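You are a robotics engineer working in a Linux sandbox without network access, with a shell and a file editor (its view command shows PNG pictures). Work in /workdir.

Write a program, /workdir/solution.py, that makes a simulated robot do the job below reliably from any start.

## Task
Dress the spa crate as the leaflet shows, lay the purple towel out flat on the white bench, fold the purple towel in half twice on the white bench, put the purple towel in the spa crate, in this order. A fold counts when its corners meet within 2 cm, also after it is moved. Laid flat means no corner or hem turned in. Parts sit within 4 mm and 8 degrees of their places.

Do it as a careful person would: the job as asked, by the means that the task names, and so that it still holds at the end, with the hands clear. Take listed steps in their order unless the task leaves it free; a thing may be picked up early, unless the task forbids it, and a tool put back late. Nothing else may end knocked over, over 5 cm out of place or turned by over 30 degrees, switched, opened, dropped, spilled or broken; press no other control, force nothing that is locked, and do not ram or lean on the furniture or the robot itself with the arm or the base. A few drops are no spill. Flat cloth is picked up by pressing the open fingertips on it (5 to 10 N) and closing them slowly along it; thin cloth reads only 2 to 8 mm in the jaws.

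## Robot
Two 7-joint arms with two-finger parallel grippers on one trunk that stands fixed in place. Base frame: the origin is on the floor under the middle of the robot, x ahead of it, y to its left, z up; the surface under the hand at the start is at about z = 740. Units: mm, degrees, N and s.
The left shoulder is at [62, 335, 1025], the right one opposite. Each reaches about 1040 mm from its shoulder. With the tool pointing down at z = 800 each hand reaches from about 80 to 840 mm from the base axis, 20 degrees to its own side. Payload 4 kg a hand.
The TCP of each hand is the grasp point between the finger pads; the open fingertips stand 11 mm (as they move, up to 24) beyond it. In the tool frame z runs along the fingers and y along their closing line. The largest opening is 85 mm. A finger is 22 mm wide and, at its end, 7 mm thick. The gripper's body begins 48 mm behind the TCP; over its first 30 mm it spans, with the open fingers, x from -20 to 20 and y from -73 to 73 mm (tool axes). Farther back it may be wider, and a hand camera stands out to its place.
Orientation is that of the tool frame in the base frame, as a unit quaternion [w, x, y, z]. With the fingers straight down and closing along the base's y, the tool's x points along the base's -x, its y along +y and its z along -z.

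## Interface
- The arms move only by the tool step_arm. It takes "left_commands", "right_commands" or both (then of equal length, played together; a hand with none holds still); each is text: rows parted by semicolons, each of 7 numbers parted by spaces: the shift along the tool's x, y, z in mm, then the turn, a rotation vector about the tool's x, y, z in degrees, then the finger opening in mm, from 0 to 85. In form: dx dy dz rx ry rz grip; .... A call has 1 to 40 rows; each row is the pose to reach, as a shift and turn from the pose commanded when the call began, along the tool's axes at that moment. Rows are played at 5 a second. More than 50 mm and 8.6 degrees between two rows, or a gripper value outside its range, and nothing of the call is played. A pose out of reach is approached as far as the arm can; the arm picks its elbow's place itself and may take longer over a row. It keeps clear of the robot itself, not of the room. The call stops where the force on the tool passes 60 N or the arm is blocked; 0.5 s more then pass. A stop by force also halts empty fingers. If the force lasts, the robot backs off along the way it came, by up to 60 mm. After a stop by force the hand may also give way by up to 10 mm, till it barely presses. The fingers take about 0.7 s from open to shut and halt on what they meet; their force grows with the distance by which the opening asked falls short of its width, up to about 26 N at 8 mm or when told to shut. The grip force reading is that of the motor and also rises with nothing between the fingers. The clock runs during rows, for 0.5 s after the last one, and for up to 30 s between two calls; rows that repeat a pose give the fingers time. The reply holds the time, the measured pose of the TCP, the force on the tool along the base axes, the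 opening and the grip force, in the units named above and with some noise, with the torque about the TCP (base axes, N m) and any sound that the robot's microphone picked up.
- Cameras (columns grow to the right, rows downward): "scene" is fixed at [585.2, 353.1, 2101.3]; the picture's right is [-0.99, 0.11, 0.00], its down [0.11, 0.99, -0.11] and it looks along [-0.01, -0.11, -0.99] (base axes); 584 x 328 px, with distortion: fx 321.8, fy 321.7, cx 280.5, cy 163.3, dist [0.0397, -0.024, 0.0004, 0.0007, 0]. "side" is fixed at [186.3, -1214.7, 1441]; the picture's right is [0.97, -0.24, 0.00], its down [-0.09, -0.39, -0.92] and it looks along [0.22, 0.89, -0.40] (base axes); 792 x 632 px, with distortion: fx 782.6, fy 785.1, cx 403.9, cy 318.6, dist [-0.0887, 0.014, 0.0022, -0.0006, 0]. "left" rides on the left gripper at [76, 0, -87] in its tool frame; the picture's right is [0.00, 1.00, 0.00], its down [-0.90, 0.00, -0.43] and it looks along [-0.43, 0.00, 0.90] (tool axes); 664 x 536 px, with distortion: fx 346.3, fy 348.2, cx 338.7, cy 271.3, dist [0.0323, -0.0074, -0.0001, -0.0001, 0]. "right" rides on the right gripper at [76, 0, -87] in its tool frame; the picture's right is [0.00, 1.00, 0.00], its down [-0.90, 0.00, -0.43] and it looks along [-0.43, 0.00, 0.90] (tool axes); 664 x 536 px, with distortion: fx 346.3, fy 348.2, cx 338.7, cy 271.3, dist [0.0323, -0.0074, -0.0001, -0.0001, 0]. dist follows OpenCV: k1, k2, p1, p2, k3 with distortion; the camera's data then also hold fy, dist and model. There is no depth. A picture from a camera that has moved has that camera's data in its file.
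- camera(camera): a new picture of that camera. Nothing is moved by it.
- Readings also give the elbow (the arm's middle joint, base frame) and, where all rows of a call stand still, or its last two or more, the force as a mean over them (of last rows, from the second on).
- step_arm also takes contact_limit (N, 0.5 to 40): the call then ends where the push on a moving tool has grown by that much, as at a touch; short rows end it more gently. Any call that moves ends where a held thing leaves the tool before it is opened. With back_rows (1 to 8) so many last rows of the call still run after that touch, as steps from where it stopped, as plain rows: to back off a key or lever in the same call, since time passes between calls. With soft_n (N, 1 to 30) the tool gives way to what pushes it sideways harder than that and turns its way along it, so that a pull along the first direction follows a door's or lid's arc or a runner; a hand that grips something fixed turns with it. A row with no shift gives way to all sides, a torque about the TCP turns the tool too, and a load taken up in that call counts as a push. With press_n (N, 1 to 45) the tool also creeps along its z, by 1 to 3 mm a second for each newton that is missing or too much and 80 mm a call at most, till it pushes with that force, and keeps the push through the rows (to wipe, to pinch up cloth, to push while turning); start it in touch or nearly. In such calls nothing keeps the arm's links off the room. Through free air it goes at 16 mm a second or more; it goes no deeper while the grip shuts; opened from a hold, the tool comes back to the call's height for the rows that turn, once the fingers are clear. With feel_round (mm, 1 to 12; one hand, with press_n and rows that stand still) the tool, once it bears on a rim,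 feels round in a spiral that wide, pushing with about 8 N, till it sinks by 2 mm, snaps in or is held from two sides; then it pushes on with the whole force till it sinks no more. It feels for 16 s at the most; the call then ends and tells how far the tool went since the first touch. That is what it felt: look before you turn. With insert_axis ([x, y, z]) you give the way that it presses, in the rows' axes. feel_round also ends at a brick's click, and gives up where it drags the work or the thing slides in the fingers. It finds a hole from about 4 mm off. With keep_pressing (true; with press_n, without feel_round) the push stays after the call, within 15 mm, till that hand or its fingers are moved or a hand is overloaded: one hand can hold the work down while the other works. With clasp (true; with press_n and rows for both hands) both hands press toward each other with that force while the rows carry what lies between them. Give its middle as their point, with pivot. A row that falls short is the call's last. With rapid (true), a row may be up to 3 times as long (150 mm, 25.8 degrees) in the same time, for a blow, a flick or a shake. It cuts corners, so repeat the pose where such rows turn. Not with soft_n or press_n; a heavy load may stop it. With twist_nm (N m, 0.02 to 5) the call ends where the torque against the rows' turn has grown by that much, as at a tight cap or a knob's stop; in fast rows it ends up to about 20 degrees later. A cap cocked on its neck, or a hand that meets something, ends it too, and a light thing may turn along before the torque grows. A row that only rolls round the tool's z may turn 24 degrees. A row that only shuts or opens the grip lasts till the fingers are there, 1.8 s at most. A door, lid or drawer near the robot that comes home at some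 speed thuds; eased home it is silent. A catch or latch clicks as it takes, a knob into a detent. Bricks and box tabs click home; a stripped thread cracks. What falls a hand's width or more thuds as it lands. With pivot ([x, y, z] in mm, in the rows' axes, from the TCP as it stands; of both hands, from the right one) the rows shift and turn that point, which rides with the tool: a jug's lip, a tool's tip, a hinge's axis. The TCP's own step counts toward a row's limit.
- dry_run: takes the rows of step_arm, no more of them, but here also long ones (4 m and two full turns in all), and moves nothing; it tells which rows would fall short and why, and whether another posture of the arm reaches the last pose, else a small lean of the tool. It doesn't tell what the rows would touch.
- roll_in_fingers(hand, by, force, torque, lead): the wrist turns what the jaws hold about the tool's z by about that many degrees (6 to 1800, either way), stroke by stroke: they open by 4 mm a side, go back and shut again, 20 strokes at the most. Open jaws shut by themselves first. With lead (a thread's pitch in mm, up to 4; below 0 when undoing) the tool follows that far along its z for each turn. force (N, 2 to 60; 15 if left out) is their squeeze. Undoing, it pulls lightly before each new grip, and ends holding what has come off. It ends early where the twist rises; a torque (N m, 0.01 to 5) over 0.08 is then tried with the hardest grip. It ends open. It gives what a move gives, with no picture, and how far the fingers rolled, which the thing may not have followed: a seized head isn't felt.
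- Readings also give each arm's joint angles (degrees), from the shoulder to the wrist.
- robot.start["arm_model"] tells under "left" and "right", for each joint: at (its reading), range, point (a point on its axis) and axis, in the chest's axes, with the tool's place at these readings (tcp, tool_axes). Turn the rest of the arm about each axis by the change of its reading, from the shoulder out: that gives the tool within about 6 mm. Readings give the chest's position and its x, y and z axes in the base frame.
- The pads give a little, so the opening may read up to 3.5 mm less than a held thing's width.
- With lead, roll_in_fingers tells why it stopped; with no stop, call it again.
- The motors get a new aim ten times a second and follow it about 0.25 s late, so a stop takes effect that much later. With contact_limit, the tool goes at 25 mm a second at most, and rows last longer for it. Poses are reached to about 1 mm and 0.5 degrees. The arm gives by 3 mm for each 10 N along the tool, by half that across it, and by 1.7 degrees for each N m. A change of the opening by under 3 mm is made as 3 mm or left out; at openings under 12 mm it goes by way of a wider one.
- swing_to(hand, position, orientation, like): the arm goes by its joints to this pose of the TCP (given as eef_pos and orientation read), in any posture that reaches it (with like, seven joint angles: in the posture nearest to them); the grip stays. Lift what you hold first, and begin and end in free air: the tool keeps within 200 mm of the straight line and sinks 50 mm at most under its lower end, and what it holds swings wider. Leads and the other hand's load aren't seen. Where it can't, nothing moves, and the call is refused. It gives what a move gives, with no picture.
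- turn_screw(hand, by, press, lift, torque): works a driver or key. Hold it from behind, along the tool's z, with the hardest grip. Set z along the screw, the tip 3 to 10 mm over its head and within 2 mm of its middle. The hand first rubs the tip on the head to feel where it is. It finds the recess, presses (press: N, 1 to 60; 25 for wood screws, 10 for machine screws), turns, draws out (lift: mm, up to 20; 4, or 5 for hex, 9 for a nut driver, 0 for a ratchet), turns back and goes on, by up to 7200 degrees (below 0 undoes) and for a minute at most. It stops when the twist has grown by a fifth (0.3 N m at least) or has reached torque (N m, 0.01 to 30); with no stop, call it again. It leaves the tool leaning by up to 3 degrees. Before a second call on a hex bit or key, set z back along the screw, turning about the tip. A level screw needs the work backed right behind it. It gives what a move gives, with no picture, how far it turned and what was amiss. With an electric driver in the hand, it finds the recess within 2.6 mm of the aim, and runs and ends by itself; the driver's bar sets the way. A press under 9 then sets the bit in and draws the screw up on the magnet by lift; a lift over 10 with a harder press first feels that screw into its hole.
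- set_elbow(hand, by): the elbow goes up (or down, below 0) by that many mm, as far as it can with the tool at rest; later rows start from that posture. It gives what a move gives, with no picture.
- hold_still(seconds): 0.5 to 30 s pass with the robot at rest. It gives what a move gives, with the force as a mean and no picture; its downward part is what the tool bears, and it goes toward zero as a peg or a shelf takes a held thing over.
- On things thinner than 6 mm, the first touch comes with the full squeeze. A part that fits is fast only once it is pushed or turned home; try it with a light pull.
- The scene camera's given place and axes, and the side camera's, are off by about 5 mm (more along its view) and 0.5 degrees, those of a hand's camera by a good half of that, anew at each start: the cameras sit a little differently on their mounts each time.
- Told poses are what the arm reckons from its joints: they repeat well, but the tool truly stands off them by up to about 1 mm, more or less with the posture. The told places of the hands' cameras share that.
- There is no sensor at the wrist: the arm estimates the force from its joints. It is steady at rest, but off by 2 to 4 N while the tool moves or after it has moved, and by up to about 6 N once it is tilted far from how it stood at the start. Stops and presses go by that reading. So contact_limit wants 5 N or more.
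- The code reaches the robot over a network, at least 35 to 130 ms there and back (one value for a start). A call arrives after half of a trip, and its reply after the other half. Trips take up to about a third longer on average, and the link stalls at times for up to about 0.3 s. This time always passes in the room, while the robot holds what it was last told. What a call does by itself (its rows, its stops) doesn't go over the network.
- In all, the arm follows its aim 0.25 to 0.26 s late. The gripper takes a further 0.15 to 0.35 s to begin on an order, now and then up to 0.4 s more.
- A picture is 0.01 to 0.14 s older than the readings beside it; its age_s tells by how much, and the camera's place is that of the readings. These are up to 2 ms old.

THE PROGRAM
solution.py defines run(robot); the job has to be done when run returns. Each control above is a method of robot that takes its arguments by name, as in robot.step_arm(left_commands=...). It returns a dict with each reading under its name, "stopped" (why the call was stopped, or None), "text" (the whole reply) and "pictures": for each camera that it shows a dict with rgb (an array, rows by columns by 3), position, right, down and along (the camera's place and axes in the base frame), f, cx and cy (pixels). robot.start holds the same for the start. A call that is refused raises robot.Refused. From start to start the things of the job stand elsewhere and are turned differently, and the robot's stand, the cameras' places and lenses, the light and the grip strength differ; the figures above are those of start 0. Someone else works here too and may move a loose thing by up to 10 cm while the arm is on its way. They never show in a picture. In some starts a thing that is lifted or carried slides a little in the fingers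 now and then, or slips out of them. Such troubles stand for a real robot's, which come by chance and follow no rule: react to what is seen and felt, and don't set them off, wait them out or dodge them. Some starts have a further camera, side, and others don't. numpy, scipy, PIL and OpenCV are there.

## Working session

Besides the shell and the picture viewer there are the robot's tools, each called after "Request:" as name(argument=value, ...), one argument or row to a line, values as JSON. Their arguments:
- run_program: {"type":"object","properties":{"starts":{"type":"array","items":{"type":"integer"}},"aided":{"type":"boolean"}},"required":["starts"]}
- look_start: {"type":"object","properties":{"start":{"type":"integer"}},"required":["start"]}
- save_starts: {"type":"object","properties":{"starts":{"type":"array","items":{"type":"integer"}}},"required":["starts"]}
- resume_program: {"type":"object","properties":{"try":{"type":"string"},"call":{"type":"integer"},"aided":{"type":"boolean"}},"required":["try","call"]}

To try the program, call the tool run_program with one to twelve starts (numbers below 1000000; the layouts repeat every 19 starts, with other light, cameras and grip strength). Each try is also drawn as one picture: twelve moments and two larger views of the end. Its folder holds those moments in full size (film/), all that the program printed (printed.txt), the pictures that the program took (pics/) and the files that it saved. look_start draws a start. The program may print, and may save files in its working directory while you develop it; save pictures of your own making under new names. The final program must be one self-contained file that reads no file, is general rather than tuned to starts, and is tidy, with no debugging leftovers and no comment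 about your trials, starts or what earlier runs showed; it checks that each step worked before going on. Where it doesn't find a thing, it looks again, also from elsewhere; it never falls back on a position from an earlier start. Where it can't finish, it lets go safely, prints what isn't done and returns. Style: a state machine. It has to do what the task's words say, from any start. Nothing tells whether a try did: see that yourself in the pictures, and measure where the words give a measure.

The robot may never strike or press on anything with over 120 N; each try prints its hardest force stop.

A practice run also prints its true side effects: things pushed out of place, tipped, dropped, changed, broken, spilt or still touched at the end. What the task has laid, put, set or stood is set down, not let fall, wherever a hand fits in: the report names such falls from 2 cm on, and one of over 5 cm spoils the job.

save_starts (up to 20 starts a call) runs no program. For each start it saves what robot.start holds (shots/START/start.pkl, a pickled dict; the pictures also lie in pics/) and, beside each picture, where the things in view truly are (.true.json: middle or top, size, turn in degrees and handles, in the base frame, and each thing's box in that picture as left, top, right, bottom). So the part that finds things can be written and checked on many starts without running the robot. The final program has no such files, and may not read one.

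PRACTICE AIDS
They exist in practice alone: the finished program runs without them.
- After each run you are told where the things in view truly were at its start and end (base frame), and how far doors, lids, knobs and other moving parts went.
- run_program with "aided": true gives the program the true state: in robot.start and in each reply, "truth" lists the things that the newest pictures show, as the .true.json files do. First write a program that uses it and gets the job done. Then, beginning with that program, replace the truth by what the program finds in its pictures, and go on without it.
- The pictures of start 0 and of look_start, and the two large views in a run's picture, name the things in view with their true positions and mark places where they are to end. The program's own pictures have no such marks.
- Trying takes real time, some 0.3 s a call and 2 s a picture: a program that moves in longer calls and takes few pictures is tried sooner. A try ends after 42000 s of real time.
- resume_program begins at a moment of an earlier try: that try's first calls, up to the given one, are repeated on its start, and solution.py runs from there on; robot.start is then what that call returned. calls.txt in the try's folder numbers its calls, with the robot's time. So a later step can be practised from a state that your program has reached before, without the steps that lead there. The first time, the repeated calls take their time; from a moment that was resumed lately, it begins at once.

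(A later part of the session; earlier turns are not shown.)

```bash
cd /workdir; for s in 19 20 26; do echo "=== $s"; tail -n 42 runs/027_start$s/log.txt | cut -c1-210; done
```

```text
=== 19
inspect #267 t=559 real=1545 bow 
    pose [271, 269] bow err [-2.5 -4.6 -4.9] dz 56 dx 151 False BAD
    pose [271, 269, 273] bow err [-1.7 -3.2 -5.9] dz 53 dx 16 False BAD
    pose [271, 275, 273] bow err [-3.2 -3.9 -4.8] dz 56 dx 151 False BAD
search #275 t=581 real=1597 bow 
    pose [277, 279] bow err [-2.1 -1.2 -5.9] dz 54 dx 20 False BAD
inspect #279 t=591 real=1619 bow 
    pose [284, 282] bow err [ 1.4 -0.3 -6. ] dz 52 dx 10 False BAD
    pose [286, 284, 282] bow err [-2.2 -3.2 -4.9] dz 53 dx 157 False BAD
    pose [286, 284, 288] bow err [-2.7 -2.4 -5.9] dz 54 dx 18 False BAD
search #288 t=614 real=1678 bow 
    pose [292, 290] bow err [-1.6 -0.  -5.9] dz 54 dx 18 False BAD
inspect #292 t=624 real=1705 bow 
    pose [294, 296] bow err [ 1.3 -0.4 -5.9] dz 52 dx 10 False BAD
    pose [294, 296, 298] bow err [ 0.7  1.2 -5.9] dz 147 dx 166 False BAD
    pose [300, 296, 298] bow err [-1.3 -0.5 -5.9] dz 54 dx 18 False BAD
search #300 t=644 real=1766 bow 
    pose [302, 304] bow err [-4.1 -3.  -4.9] dz 52 dx 163 False BAD
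inspect #304 t=654 real=1794 bow 
    pose [308, 306] bow err [ 1.8  3.4 -6. ] dz 143 dx 158 False BAD
    pose [308, 310, 306] bow err [-1.1  0.6 -5.9] dz 149 dx 174 False BAD
    pose [308, 310, 312] bow err [ 0.5  2.7 -5.8] dz 146 dx 163 False BAD
search #312 t=675 real=1851 bow 
    pose [316, 314] bow err [-1.8 -0.  -5.9] dz 54 dx 18 False BAD
inspect #316 t=685 real=1878 bow 
    pose [318, 320] bow err [ 0.7 -0.3 -6. ] dz 53 dx 14 False BAD
    pose [318, 320, 322] bow err [ 0.8  1.5 -5.9] dz 146 dx 165 False BAD
    pose [324, 320, 322] bow err [-1.4 -0.2 -5.9] dz 54 dx 18 False BAD
search #324 t=705 real=1943 bow 
  File "solution.py", line 1577, in search
    self.count("finding the " + self.part.name, 6)
    ~~~~~~~~~~^^^^^^^^^^^^^^^^^^^^^^^^^^^^^^^^^^^^
  File "solution.py", line 1444, in count
    raise GiveUp("%s failed %d times" % (what, limit))
<run_path>.GiveUp: finding the bow failed 6 times

RESULT jar [-0.4 -0.1  0. ] tilt 0 
RESULT bottle [0.  0.5 0. ] tilt 0 
RESULT candle [-1.  -0.4  0. ] tilt 0 
RESULT soap [ 0.4 -0.2  0. ] tilt 0 yaw 1
RESULT bow [ 13.2 -22.8 -32. ] tilt 131 yaw 4
END t=705 T 469,380,5 573,347,5 685,325,6 488,408,54 open 0.28 top 65 gaps 03:34
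=== 20
inspect #126 t=261 real=681 soap 
    pose [128, 131] soap err [-0.   1.5 -0.9] dz 179 dx 179 True BAD
inspect #131 t=275 real=710 soap 
    pose [133, 135] soap err [-0.6  2.  -0.3] dz 180 dx 180 True BAD
    pose [133, 135] bow err [-1.3  4.6 -0.1] dz 1 dx 1 True BAD
inspect #135 t=280 real=725 soap 
    pose [139, 137] soap err [-0.4  1.9 -0.4] dz 180 dx 180 True BAD
    pose [139, 137] bow err [-1.1  4.2 -0.1] dz 1 dx 1 True BAD
inspect #139 t=286 real=740 soap 
    pose [141, 143] soap err [-0.4  1.9 -0.6] dz 180 dx 180 True BAD
    pose [141, 143] bow err [-1.1  4.3 -0.1] dz 2 dx 2 True BAD
inspect #143 t=291 real=755 soap 
    pose [147, 145] soap err [-0.3  2.  -0.5] dz 180 dx 180 True BAD
    pose [147, 145] bow err [-1.1  4.3 -0.1] dz 1 dx 1 True BAD
inspect #147 t=296 real=773 soap 
    pose [149, 151] soap err [-0.3  2.2 -0.4] dz 180 dx 180 True BAD
    pose [149, 151] bow err [-1.1  4.5 -0.1] dz 1 dx 1 True BAD
inspect #151 t=302 real=790 soap 
    pose [155, 153] soap err [-0.6  1.9 -0.5] dz 180 dx 180 True BAD
    pose [155, 153] bow err [-1.4  4.4 -0.1] dz 1 dx 1 True BAD
inspect #155 t=307 real=809 soap 
    pose [157, 159] soap err [-0.3  1.8 -0.4] dz 180 dx 180 True BAD
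    pose [157, 159] bow err [-1.1  4.3 -0.1] dz 2 dx 2 True BAD
inspect #159 t=312 real=826 soap 
    pose [163, 161] soap err [-0.6  2.  -0.4] dz 180 dx 180 True BAD
    pose [163, 161] bow err [-1.1  4.3 -0.1] dz 1 dx 1 True BAD
inspect #163 t=318 real=843 soap 
    pose [165, 167] soap err [-0.4  2.  -0.5] dz 180 dx 180 True BAD
    pose [165, 167] bow err [-1.2  4.6 -0.1] dz 2 dx 2 True BAD
  File "solution.py", line 1604, in plan
    self.count("placing the " + part.name, 10)
    ~~~~~~~~~~^^^^^^^^^^^^^^^^^^^^^^^^^^^^^^^^
  File "solution.py", line 1444, in count
    raise GiveUp("%s failed %d times" % (what, limit))
<run_path>.GiveUp: placing the soap failed 10 times

RESULT jar [ 1.3 -0.4  0. ] tilt 0 
RESULT bottle [0.8 0.9 0. ] tilt 0 
RESULT candle [0.5 0.2 0. ] tilt 0 
RESULT soap [-81.3 150.2 -29. ] tilt 90 yaw -45
RESULT bow [-408.7  202.2  -38. ] tilt 80 yaw -102
END t=324 T 485,409,5 581,363,6 748,367,8 516,456,43 open 0.28 top 56 gaps 03:56
=== 26
    pose [159, 162] soap err [-0.3 -0.6 -0.3] dz 0 dx 1 True 
take #162 t=339 real=911 soap left merit 197 seat True lean 23 open 78 hold [ 0.  0. 24.] 
    follow #165 soap from err [-0.3 -0.6 -0.3] dz 0 dx 1 -> err [-1.5  0.3  0. ] dz 0 dx 0
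bring_to_seat #169 t=358 real=961 soap 
seat #173 t=364 real=983 soap 
    #177 step_arm row 12 (left hand): touch by as much as wa [] [] ('l', [629.1, 134.2, 805.5], [-0.1, 0.9, 1.8], 49.9)
check_part #180 t=379 real=1022 soap 
inspect #184 t=387 real=1044 bow 
    pose [187, 189] bow err [-2.6 -1.  -3.9] dz 11 dx 3 True BAD
inspect #189 t=395 real=1065 bow 
    pose [193, 191] bow err [-2.4 -1.1 -3.9] dz 11 dx 2 True BAD
inspect #193 t=399 real=1078 bow 
    pose [195, 197] bow err [-2.5 -1.2 -3.9] dz 11 dx 3 True BAD
inspect #197 t=403 real=1092 bow 
    pose [201, 199] bow err [-2.4 -1.6 -3.9] dz 11 dx 3 True BAD
inspect #201 t=406 real=1106 bow 
    pose [203, 205] bow err [-2.4 -1.2 -3.9] dz 11 dx 3 True BAD
inspect #205 t=410 real=1120 bow 
    pose [209, 207] bow err [-2.4 -1.2 -3.9] dz 11 dx 1 True BAD
inspect #209 t=414 real=1135 bow 
    pose [211, 213] bow err [-2.3 -1.2 -3.9] dz 11 dx 3 True BAD
inspect #213 t=418 real=1147 bow 
    pose [217, 215] bow err [-2.5 -1.3 -3.9] dz 11 dx 3 True BAD
inspect #217 t=422 real=1160 bow 
    pose [219, 221] bow err [-2.7 -0.9 -3.9] dz 11 dx 2 True BAD
inspect #221 t=425 real=1172 bow 
    pose [225, 223] bow err [-2.6 -1.5 -3.9] dz 11 dx 3 True BAD
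inspect #225 t=429 real=1185 bow 
    pose [227, 229] bow err [-2.6 -1.1 -3.9] dz 11 dx 3 True BAD
  File "solution.py", line 1604, in plan
    self.count("placing the " + part.name, 10)
    ~~~~~~~~~~^^^^^^^^^^^^^^^^^^^^^^^^^^^^^^^^
  File "solution.py", line 1444, in count
    raise GiveUp("%s failed %d times" % (what, limit))
<run_path>.GiveUp: placing the bow failed 10 times

RESULT jar [-0.8 -0.3  0. ] tilt 0 
RESULT bottle [-1.2 -1.   0. ] tilt 0 
RESULT candle [-0.7 -0.9  0. ] tilt 0 
RESULT soap [ 0.7 -0.4  0. ] tilt 0 yaw 0
RESULT bow [ -8.3 499.6 -42. ] tilt 91 yaw 56
END t=433 T 529,401,6 618,361,5 731,317,4 563,440,60 open 0.27 top 60 gaps 03:52
```

```bash
cd /workdir && grep -v "^    pose\|^    crate" runs/027_start19/log.txt | sed -n '1,200p' | grep -n "bow" | head -20 | cut -c1-220; echo; awk '/^take.*bow/{f=1} f' runs/027_start19/log.txt | head -40 | cut -c1-220; echo ==== 20;  awk '/^take.*soap/{f=1} f' runs/027_start20/log.txt | head -24 | cut -c1-220; cat src/e_plan.py
```

```text
43:inspect #175 t=345 real=938 bow 
44:take #180 t=359 real=972 bow right merit 183 seat False lean 5 open 85 hold [-0.   8.9  1.6] [615. -20. 753.]
45:    follow #183 bow from err [-1.2 -0.8 -0.1] dz 1 dx 1 -> err [ 0.1 -0.6  0.2] dz 1 dx 1
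46:set_down #188 t=375 real=1014 bow 
48:inspect #194 t=390 real=1058 bow 
49:take #198 t=400 real=1084 bow right merit 185 seat True lean 50 open 85 hold [-0.   8.9  1.6] 
50:    follow #200 bow from err [-0.7 -0.7 -0.1] dz 1 dx 1 -> err [ 0.1 -1.  -0. ] dz 1 dx 1
51:bring_to_seat #205 t=420 real=1149 bow 
52:seat #210 t=427 real=1180 bow 
53:    follow #213 bow from err [ 3.9  1.  -3.1] dz 3 dx 5 -> none
57:check_part #228 t=458 real=1277 bow 
58:inspect #237 t=472 real=1321 bow 
59:search #248 t=505 real=1407 bow 
60:inspect #254 t=527 real=1456 bow 
61:search #263 t=549 real=1517 bow 
62:inspect #267 t=559 real=1545 bow 
63:search #275 t=581 real=1597 bow 
64:inspect #279 t=591 real=1619 bow 
65:search #288 t=614 real=1678 bow 
66:inspect #292 t=624 real=1705 bow 

take #180 t=359 real=972 bow right merit 183 seat False lean 5 open 85 hold [-0.   8.9  1.6] [615. -20. 753.]
    follow #183 bow from err [-1.2 -0.8 -0.1] dz 1 dx 1 -> err [ 0.1 -0.6  0.2] dz 1 dx 1
set_down #188 t=375 real=1014 bow 
    #191 step_arm row 8 (right hand): touch by as much as wa [] [] ('r', [615.4, -21.1, 766.0], [0.0, -0.3, 0.8], 50.0)
inspect #194 t=390 real=1058 bow 
    pose [196, 198] bow err [-0.7 -0.7 -0.1] dz 1 dx 1 True 
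take #198 t=400 real=1084 bow right merit 185 seat True lean 50 open 85 hold [-0.   8.9  1.6] 
    follow #200 bow from err [-0.7 -0.7 -0.1] dz 1 dx 1 -> err [ 0.1 -1.  -0. ] dz 1 dx 1
bring_to_seat #205 t=420 real=1149 bow 
    crate [210] err [ 1.  -1.1] share 33/33
seat #210 t=427 real=1180 bow 
    follow #213 bow from err [ 3.9  1.  -3.1] dz 3 dx 5 -> none
    #215 step_arm row 10 (right hand): touch by as much as w [] [] ('r', [540.1, 278.5, 810.0], [-0.6, 0.4, 0.7], 78.4)
    #218 step_arm row 10 (right hand): touch by as much as w [] [] ('r', [540.2, 278.2, 810.0], [-0.6, -1.1, 0.9], 78.4)
    #221 step_arm row 10 (right hand): touch by as much as w [] [] ('r', [541.7, 279.5, 810.6], [-1.8, -0.3, 1.0], 78.0)
check_part #228 t=458 real=1277 bow 
inspect #237 t=472 real=1321 bow 
    pose [241, 243] bow err [-3.2 -1.4 -5.9] dz 53 dx 18 False BAD
    pose [241, 243, 246] bow err [-1.5 -1.6 -5.9] dz 54 dx 19 False BAD
    pose [243, 246, 248] bow err [ 1.2  0.7 -5.9] dz 56 dx 25 False BAD
search #248 t=505 real=1407 bow 
    pose [252, 254] bow err [-0.8 -0.1 -5.9] dz 53 dx 17 False BAD
inspect #254 t=527 real=1456 bow 
    pose [259, 257] bow err [ 1.  -0.6 -5.9] dz 52 dx 11 False BAD
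    pose [261, 259, 257] bow err [-2.3 -3.9 -4.9] dz 54 dx 156 False BAD
    pose [261, 259, 263] bow err [-2.8 -2.8 -5.9] dz 55 dx 23 False BAD
search #263 t=549 real=1517 bow 
    pose [267, 265] bow err [-2.   0.1 -5.9] dz 53 dx 17 False BAD
inspect #267 t=559 real=1545 bow 
    pose [271, 269] bow err [-2.5 -4.6 -4.9] dz 56 dx 151 False BAD
    pose [271, 269, 273] bow err [-1.7 -3.2 -5.9] dz 53 dx 16 False BAD
    pose [271, 275, 273] bow err [-3.2 -3.9 -4.8] dz 56 dx 151 False BAD
search #275 t=581 real=1597 bow 
    pose [277, 279] bow err [-2.1 -1.2 -5.9] dz 54 dx 20 False BAD
inspect #279 t=591 real=1619 bow 
    pose [284, 282] bow err [ 1.4 -0.3 -6. ] dz 52 dx 10 False BAD
    pose [286, 284, 282] bow err [-2.2 -3.2 -4.9] dz 53 dx 157 False BAD
    pose [286, 284, 288] bow err [-2.7 -2.4 -5.9] dz 54 dx 18 False BAD
search #288 t=614 real=1678 bow 
    pose [292, 290] bow err [-1.6 -0.  -5.9] dz 54 dx 18 False BAD
==== 20
take #111 t=227 real=607 soap left merit 210 seat True lean 10 open 78 hold [ 0.  0. 24.] 
    follow #114 soap from err [-0.3  1.3 -0.9] dz 23 dx 10 -> err [-0.3  0.6 -0.7] dz 20 dx 10
    #118 step_arm row 5 (left hand): the held thing left the ['left the tool'] [] ('l', [417.1, -131.6, 879.3], [0.7, 0.6, 0.5], 38.4)
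recover #118 t=244 real=645 soap 
search #121 t=248 real=653 soap 
    pose [126, 124] soap err [-0.8  2.1 -0.1] dz 180 dx 180 True BAD
inspect #126 t=261 real=681 soap 
    pose [128, 131] soap err [-0.   1.5 -0.9] dz 179 dx 179 True BAD
inspect #131 t=275 real=710 soap 
    pose [133, 135] soap err [-0.6  2.  -0.3] dz 180 dx 180 True BAD
    pose [133, 135] bow err [-1.3  4.6 -0.1] dz 1 dx 1 True BAD
inspect #135 t=280 real=725 soap 
    pose [139, 137] soap err [-0.4  1.9 -0.4] dz 180 dx 180 True BAD
    pose [139, 137] bow err [-1.1  4.2 -0.1] dz 1 dx 1 True BAD
inspect #139 t=286 real=740 soap 
    pose [141, 143] soap err [-0.4  1.9 -0.6] dz 180 dx 180 True BAD
    pose [141, 143] bow err [-1.1  4.3 -0.1] dz 2 dx 2 True BAD
inspect #143 t=291 real=755 soap 
    pose [147, 145] soap err [-0.3  2.  -0.5] dz 180 dx 180 True BAD
    pose [147, 145] bow err [-1.1  4.3 -0.1] dz 1 dx 1 True BAD
inspect #147 t=296 real=773 soap 
    pose [149, 151] soap err [-0.3  2.2 -0.4] dz 180 dx 180 True BAD
    pose [149, 151] bow err [-1.1  4.5 -0.1] dz 1 dx 1 True BAD
inspect #151 t=302 real=790 soap 


# ---------------------------------------------------------------- what stands where

CLEAR_Z = BENCH_Z + 130


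class Solid:
    """A box, or a cylinder about its z."""

    def __init__(self, pose, half, round_=False):
        self.pose, self.half, self.round = pose, np.asarray(half, float), round_

    @staticmethod
    def span(frame, low, high):
        return Solid(frame @ Pose(np.add(low, high) / 2), np.subtract(high, low) / 2)

    def distance(self, points):
        local = np.abs((points - self.pose.p) @ self.pose.R)
        if self.round:
            local = np.stack([np.hypot(local[..., 0], local[..., 1]), local[..., 2]], -1)
        over = local - self.half[-local.shape[-1]:]
        return norm(np.maximum(over, 0)) + np.minimum(over.max(-1), 0)

    def corners(self):
        return self.pose.apply(box_corners(-self.half, self.half))


BENCH = Solid.span(Pose(), (198, -400, 0), (978, 780, BENCH_Z))
SURROUNDINGS = [Solid.span(Pose(), (980, -2000, 0), (2000, 2000, 3000)),
                Solid.span(Pose(), (-1000, 790, 0), (2000, 2000, 3000)),
                Solid.span(Pose(), (-1000, -2000, 0), (2000, -590, 1150)),
                Solid.span(Pose(), (-200, -430, 0), (150, 430, 1500))]


def part_solids(part, pose):
    if part is BOW:
        return [Solid.span(pose, (-39, -12, -19), (39, 14, 32)), Solid.span(pose, (-8, -5, -35), (8, 8, 0))]
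    if part is BOTTLE:
        return [Solid(pose @ Pose((0, 0, -10)), (20, 20, 45), True), Solid(pose, (13, 13, 55), True)]
    return [Solid(pose, part.half, part.round)]


class Scene:
    """What has been found so far."""

    def __init__(self):
        self.crate = self.board = self.leaflet = self.towel = None
        self.loose, self.seated = {}, {}

    def place_of(self, part):
        return self.crate @ self.seated[part] if part in self.seated else self.loose.get(part)

    def crate_holds(self, points):
        return (np.abs(self.crate.inv().apply(points)[..., :2]) < CRATE_HALF).all()

    def things(self, without=None):
        """The solids on the bench."""
        solids = [self.towel] if self.towel else []
        if self.leaflet:
            solids.append(Solid(self.leaflet @ Pose(on_leaflet([(0, 150)])[0], turn((1, 0, 0), 57.5)), (220, 160, 10)))
        if self.board:
            solids += [Solid.span(self.board, (-70, -115, 0), (70, 115, BOARD_TOP)),
                       Solid.span(self.board, (-17, -90, 0), (17, -79, 26))]
        if self.crate:
            (x, y), spans = CRATE_HALF, []
            spans += [((-x, -y, 0), (x, y, FLOOR)), ((-x, -y, 0), (INSERT_EDGE, y, INSERT_TOP))]
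            spans += [((u, -y, 0), (u + WALL, y, RIM)) for u in (-x, x - WALL)]
            spans += [((-x, v, 0), (x, v + WALL, RIM)) for v in (-y, y - WALL)]
            solids += [Solid.span(self.crate, *span) for span in spans]
        for part in PARTS:
            if part is not without and self.place_of(part):
                solids += part_solids(part, self.place_of(part))
        return solids

    def solids(self, without=None):
        return [BENCH, *SURROUNDINGS, *self.things(without)]


FINGER_BALLS = 14


def hand_balls(opening):
    """Balls that fill the hand, the fingers' first: their middles in the tool's frame, and their radii."""
    half, tip = np.asarray(opening) / 2, tip_reach(np.asarray(opening))
    finger = [(x, half + 4, tip - 3.5, 4) for x in (-7.5, 0, 7.5)]
    finger += [(x, half + r, tip - back, r) for x in (-5, 5) for back, r in ((16, 6.5), (30, 8))]
    sides = [(0, half + 13, tip - 48, 17), (0, 44 + half / 5, -65, 24), (0, 22, -68, 22), (81, 12, -97, 30)]
    balls = [(x, side * y, z, r) for group in (finger, sides) for x, y, z, r in group for side in (1, -1)]
    balls += [(0, 0, -68, 22), (50, 0, -125, 28)] + [(0, 0, z, 50) for z in range(-120, -330, -50)]
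    return (np.stack([np.stack(np.broadcast_arrays(x, y, z, half)[:3], -1) for x, y, z, _ in balls], -2),
            np.array([ball[3] for ball in balls]))


def clearance(tools, opening, solids, first=0):
    """How far the hand keeps from the solids, up to 40 mm."""
    middles, radii = hand_balls(opening)
    points, room = tools.apply(middles)[..., first:, :], np.full(tools.p.shape[:-1], 40.0)
    for solid in solids:
        if room.size and solid.distance(tools.p).min() < 420:
            room = np.minimum(room, (solid.distance(points) - radii[first:]).min(-1))
    return room


# ---------------------------------------------------------------- choosing grasps and views

class Grasps:
    """The ways to take a part as it rests: tool poses in the part's frame, the widths taken and each one's worth."""

    def __init__(self, part, pose):
        up = pose.R[2]
        if part is BOW:
            sides, leans, lifts = (90, -90), np.arange(-130.0, 131, 5), (9,)
        else:
            sides = bearing(up) + np.arange(0.0, 360, 15) if part.round else np.arange(0.0, 360, 90)
            leans, lifts = np.arange(-127.5, 128, 7.5), (0,) if up[2] > 0.7 else (0, 6, 12)
        side, lean, hold, lift = np.array(list(product(sides, leans, part.holds, lifts))).T
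        tool = Pose(hold[:, None] * UP + lift[:, None] * up, tool_axes(side, lean))
        width = 2 * (np.full(len(side), part.half[0]) if part.round else np.abs(tool.R[:, :, 1]) @ part.half)
        on_pad = tool.inv().apply(np.arange(-part.half[2], part.hull[:, 2].max(), 1.0)[:, None] * UP)
        depth = tip_reach(width)[:, None] - on_pad[..., 2]
        bearing_length = ((np.abs(on_pad[..., 0]) < 10) & (depth > 2) & (depth < 36)).sum(1)
        worth = np.minimum(bearing_length, 26) - 0.2 * hold
        if part is BOW:
            worth = 20 - np.minimum(0.4 * np.abs(np.abs(lean) - 25), 8)
        keep = (np.abs(tool.R[:, :, 1] @ up) < 0.32) & (tool.R[:, :, 2] @ up < -0.42) & (bearing_length >= 11)
        keep &= clearance(tool, width, part_solids(part, Pose()), FINGER_BALLS + 2) > 0
        ways = list(zip(tool.p[keep], tool.R[keep], width[keep], worth[keep], np.abs(lean[keep]) < (38 if part is BOW else 61)))
        if abs(up[2]) < 0.3 and part in (JAR, CANDLE, SOAP):
            for end, roll in product((UP, -UP), np.arange(-30.0, 31, 10)):
                down = -turn(UP, roll) @ unit(up * [1, 1, 0])
                ways.append((-6 * down, np.stack([np.cross(end, down), end, down], -1), 2 * part.half[2], 5, False))
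        places, axes, self.width, self.worth, self.seats = map(np.array, zip(*ways))
        self.tool = Pose(places, axes)

    def merits(self, arm, poses, solids, wanted, gaps):
        """For each pose of the part and each grasp wanted: how well the arm does it, and with what opening."""
        merit = np.full((len(poses.p), len(self.width)), -np.inf)
        opening = np.zeros(merit.shape)
        row, column = np.nonzero(np.broadcast_to(wanted, merit.shape))
        tools = poses[row] @ self.tool[column]
        ease = np.minimum(arm.ease(tools), arm.ease(tools.moved(130 * UP)) + 5)
        row, column, tools, ease = row[ease > 3], column[ease > 3], tools[ease > 3], ease[ease > 3]
        shut = clearance(tools, self.width[column], solids)
        base = 9 * np.sqrt(np.minimum(ease, 35)) - 0.15 * angle_between(tools.R[..., 2], -UP)
        for gap in gaps:
            width = np.minimum(self.width[column] + gap, 85)
            room = np.minimum(shut, clearance(tools, width, solids))
            value = np.where(room > 1, base + 10 * np.sqrt(np.clip(room, 0, 9)) + 3 * np.sqrt(gap), -np.inf)
            better = value > merit[row, column]
            merit[row[better], column[better]], opening[row[better], column[better]] = value[better], width[better]
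        return merit, opening


@dataclass
class Transfer:
    """One way to carry a part: to its seat (goal in the crate's frame) or to a free place (goal in the base frame)."""
    merit: float
    hand: str
    grasp: Pose
    width: float
    take_opening: float
    leave_opening: float
    goal: Pose
    to_seat: bool


TAKE_GAPS, LEAVE_GAPS = (8, 15, 28), (7, 14)


def best_transfers(arms, scene, part, pose, goals, frame=None):
    """For each hand the best transfer of the part to one of the goals, which lie in the frame if one is given."""
    grasps, solids = Grasps(part, pose), scene.solids(part)
    for hand, arm in arms.items():
        wanted = grasps.seats if frame else True
        take, take_opening = (x[0] for x in grasps.merits(arm, Pose.stack([pose]), solids, wanted, TAKE_GAPS))
        leave, leave_opening = grasps.merits(arm, (frame or Pose()) @ goals, solids, take > -np.inf, LEAVE_GAPS)
        total = take + leave + grasps.worth
        for k in range(len(total)) if total.size else ():
            g = total[k].argmax()
            if total[k, g] > -np.inf:
                yield k, Transfer(total[k, g], hand, grasps.tool[g], grasps.width[g], take_opening[g],
                                  leave_opening[k, g], goals[k], frame is not None)


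def seats_of(part):
    spins = (0.0,) if part is BOW else np.arange(0.0, 360, 30 if part.round else 180)
    return part.seat() @ Pose(R=turn(UP, spins))


def plan_seating(arms, scene, part, pose):
    transfers = [t for _, t in best_transfers(arms, scene, part, pose, seats_of(part), scene.crate)]
    return max(transfers, key=lambda t: t.merit + 8 * (t.hand == "right"), default=None)


def plan_staging(arms, scene, part, pose):
    """A transfer to a free place on the bench, turned so that the part can be taken to its seat from there."""
    up, things = pose.R[2], scene.things(part)
    if part is BOW:
        tilt, height = BOW_RESTS[int(up[1] < 0)]
        rest_up = turn((1, 0, 0), tilt)[2]
    else:
        k = np.abs(up).argmax()
        rest_up = unit(up * [1, 1, 0]) if part.round and k < 2 else np.sign(up) * np.eye(3)[k]
        height = part.half[k]
    axes = pose.R @ turn(np.cross(rest_up, up), angle_between(rest_up, up))
    spots = lattice(np.arange(300.0, 860, 35), np.arange(-300.0, 450, 35), BENCH_Z + height)
    room = np.min([solid.distance(spots - (height - 4) * UP) for solid in things], axis=0)
    chosen = []
    for k in np.argsort(0.05 * norm(spots - pose.p) - np.minimum(room, 100)):
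        if room[k] > min(norm(part.half) + 12, room.max() - 1) and all(norm(spots[k] - spot) > 65 for spot in chosen):
            chosen.append(spots[k])
    spots = np.array(chosen)
    stages = Pose(np.repeat(spots, 12, 0), np.tile(turn(UP, np.arange(0.0, 360, 30)) @ axes, (len(spots), 1, 1)))
    grasps, solids, onward = Grasps(part, stages[0]), scene.solids(part), np.full(len(stages.p), -np.inf)
    for arm in arms.values():
        leave = grasps.merits(arm, scene.crate @ seats_of(part), solids, grasps.seats, LEAVE_GAPS)[0].max(0)
        leave += grasps.worth
        wanted = (leave > -np.inf) & (leave >= np.sort(leave)[-30:][0])
        onward = np.maximum(onward, (grasps.merits(arm, stages, solids, wanted, TAKE_GAPS[-1:])[0] + leave).max(1))
    best = np.argsort(-onward)[:40]
    transfers = [replace(t, merit=min(t.merit, onward[best[k]]) + 0.1 * (t.merit + onward[best[k]] - 400))
                 for k, t in best_transfers(arms, scene, part, pose, stages[best]) if onward[best[k]] > -np.inf]
    return max(transfers, key=lambda t: t.merit + 8 * (t.hand == "right"), default=None)


def tilted(side, lean, toward):
    """Fingers down with the camera on one side, then the fingertips swung toward any side."""
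    return turn(np.cross(heading(toward), UP), lean) @ tool_axes(side)


CAMERA_PLACE, GAZE = np.array([76.0, 0.0, -87.0]), np.array([-0.19, 0.0, 0.982])


def plan_view(arm, scene, target, distance, slant, near, unlike=(), unlike_rolls=(), low=CLEAR_Z):
    """A pose that shows the target above the fingers from about that slant, and from other sides than given."""
    side, lean, toward = np.array(list(product(np.arange(0.0, 360, 20), (0, 12, 24, 36, 48), np.arange(0.0, 360, 30)))).T
    axes = tilted(side, lean, toward)
    gaze = axes @ GAZE
    tools = Pose(target - distance * gaze - axes @ CAMERA_PLACE, axes)
    floor = Solid.span(Pose(), (0, -1000, 0), (1000, 1000, low))
    merit = np.minimum(arm.ease(tools), 22) + 3 * np.minimum(clearance(tools, 85, [floor, *scene.solids()]), 15)
    merit -= 0.6 * np.abs(angle_between(gaze, -UP) - slant) + 0.015 * norm(tools.p - near.p)
    merit -= 0.04 * angle_between(axes[:, :, 0], near.R[:, 0]) + 0.05 * np.abs(axes[:, 2, 1]) * 90
    for eye in unlike:
        merit += 30 * np.minimum(np.abs(np.cross(gaze, unit(target - eye))[:, 2]) / 0.3, 1)
    for other in unlike_rolls:
        merit += 0.3 * np.minimum(angle_between(axes[:, :, 0], other.R[:, 0]), 100)
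    return tools[np.where(arm.ease(tools) > 8, merit, merit - 100).argmax()]
```

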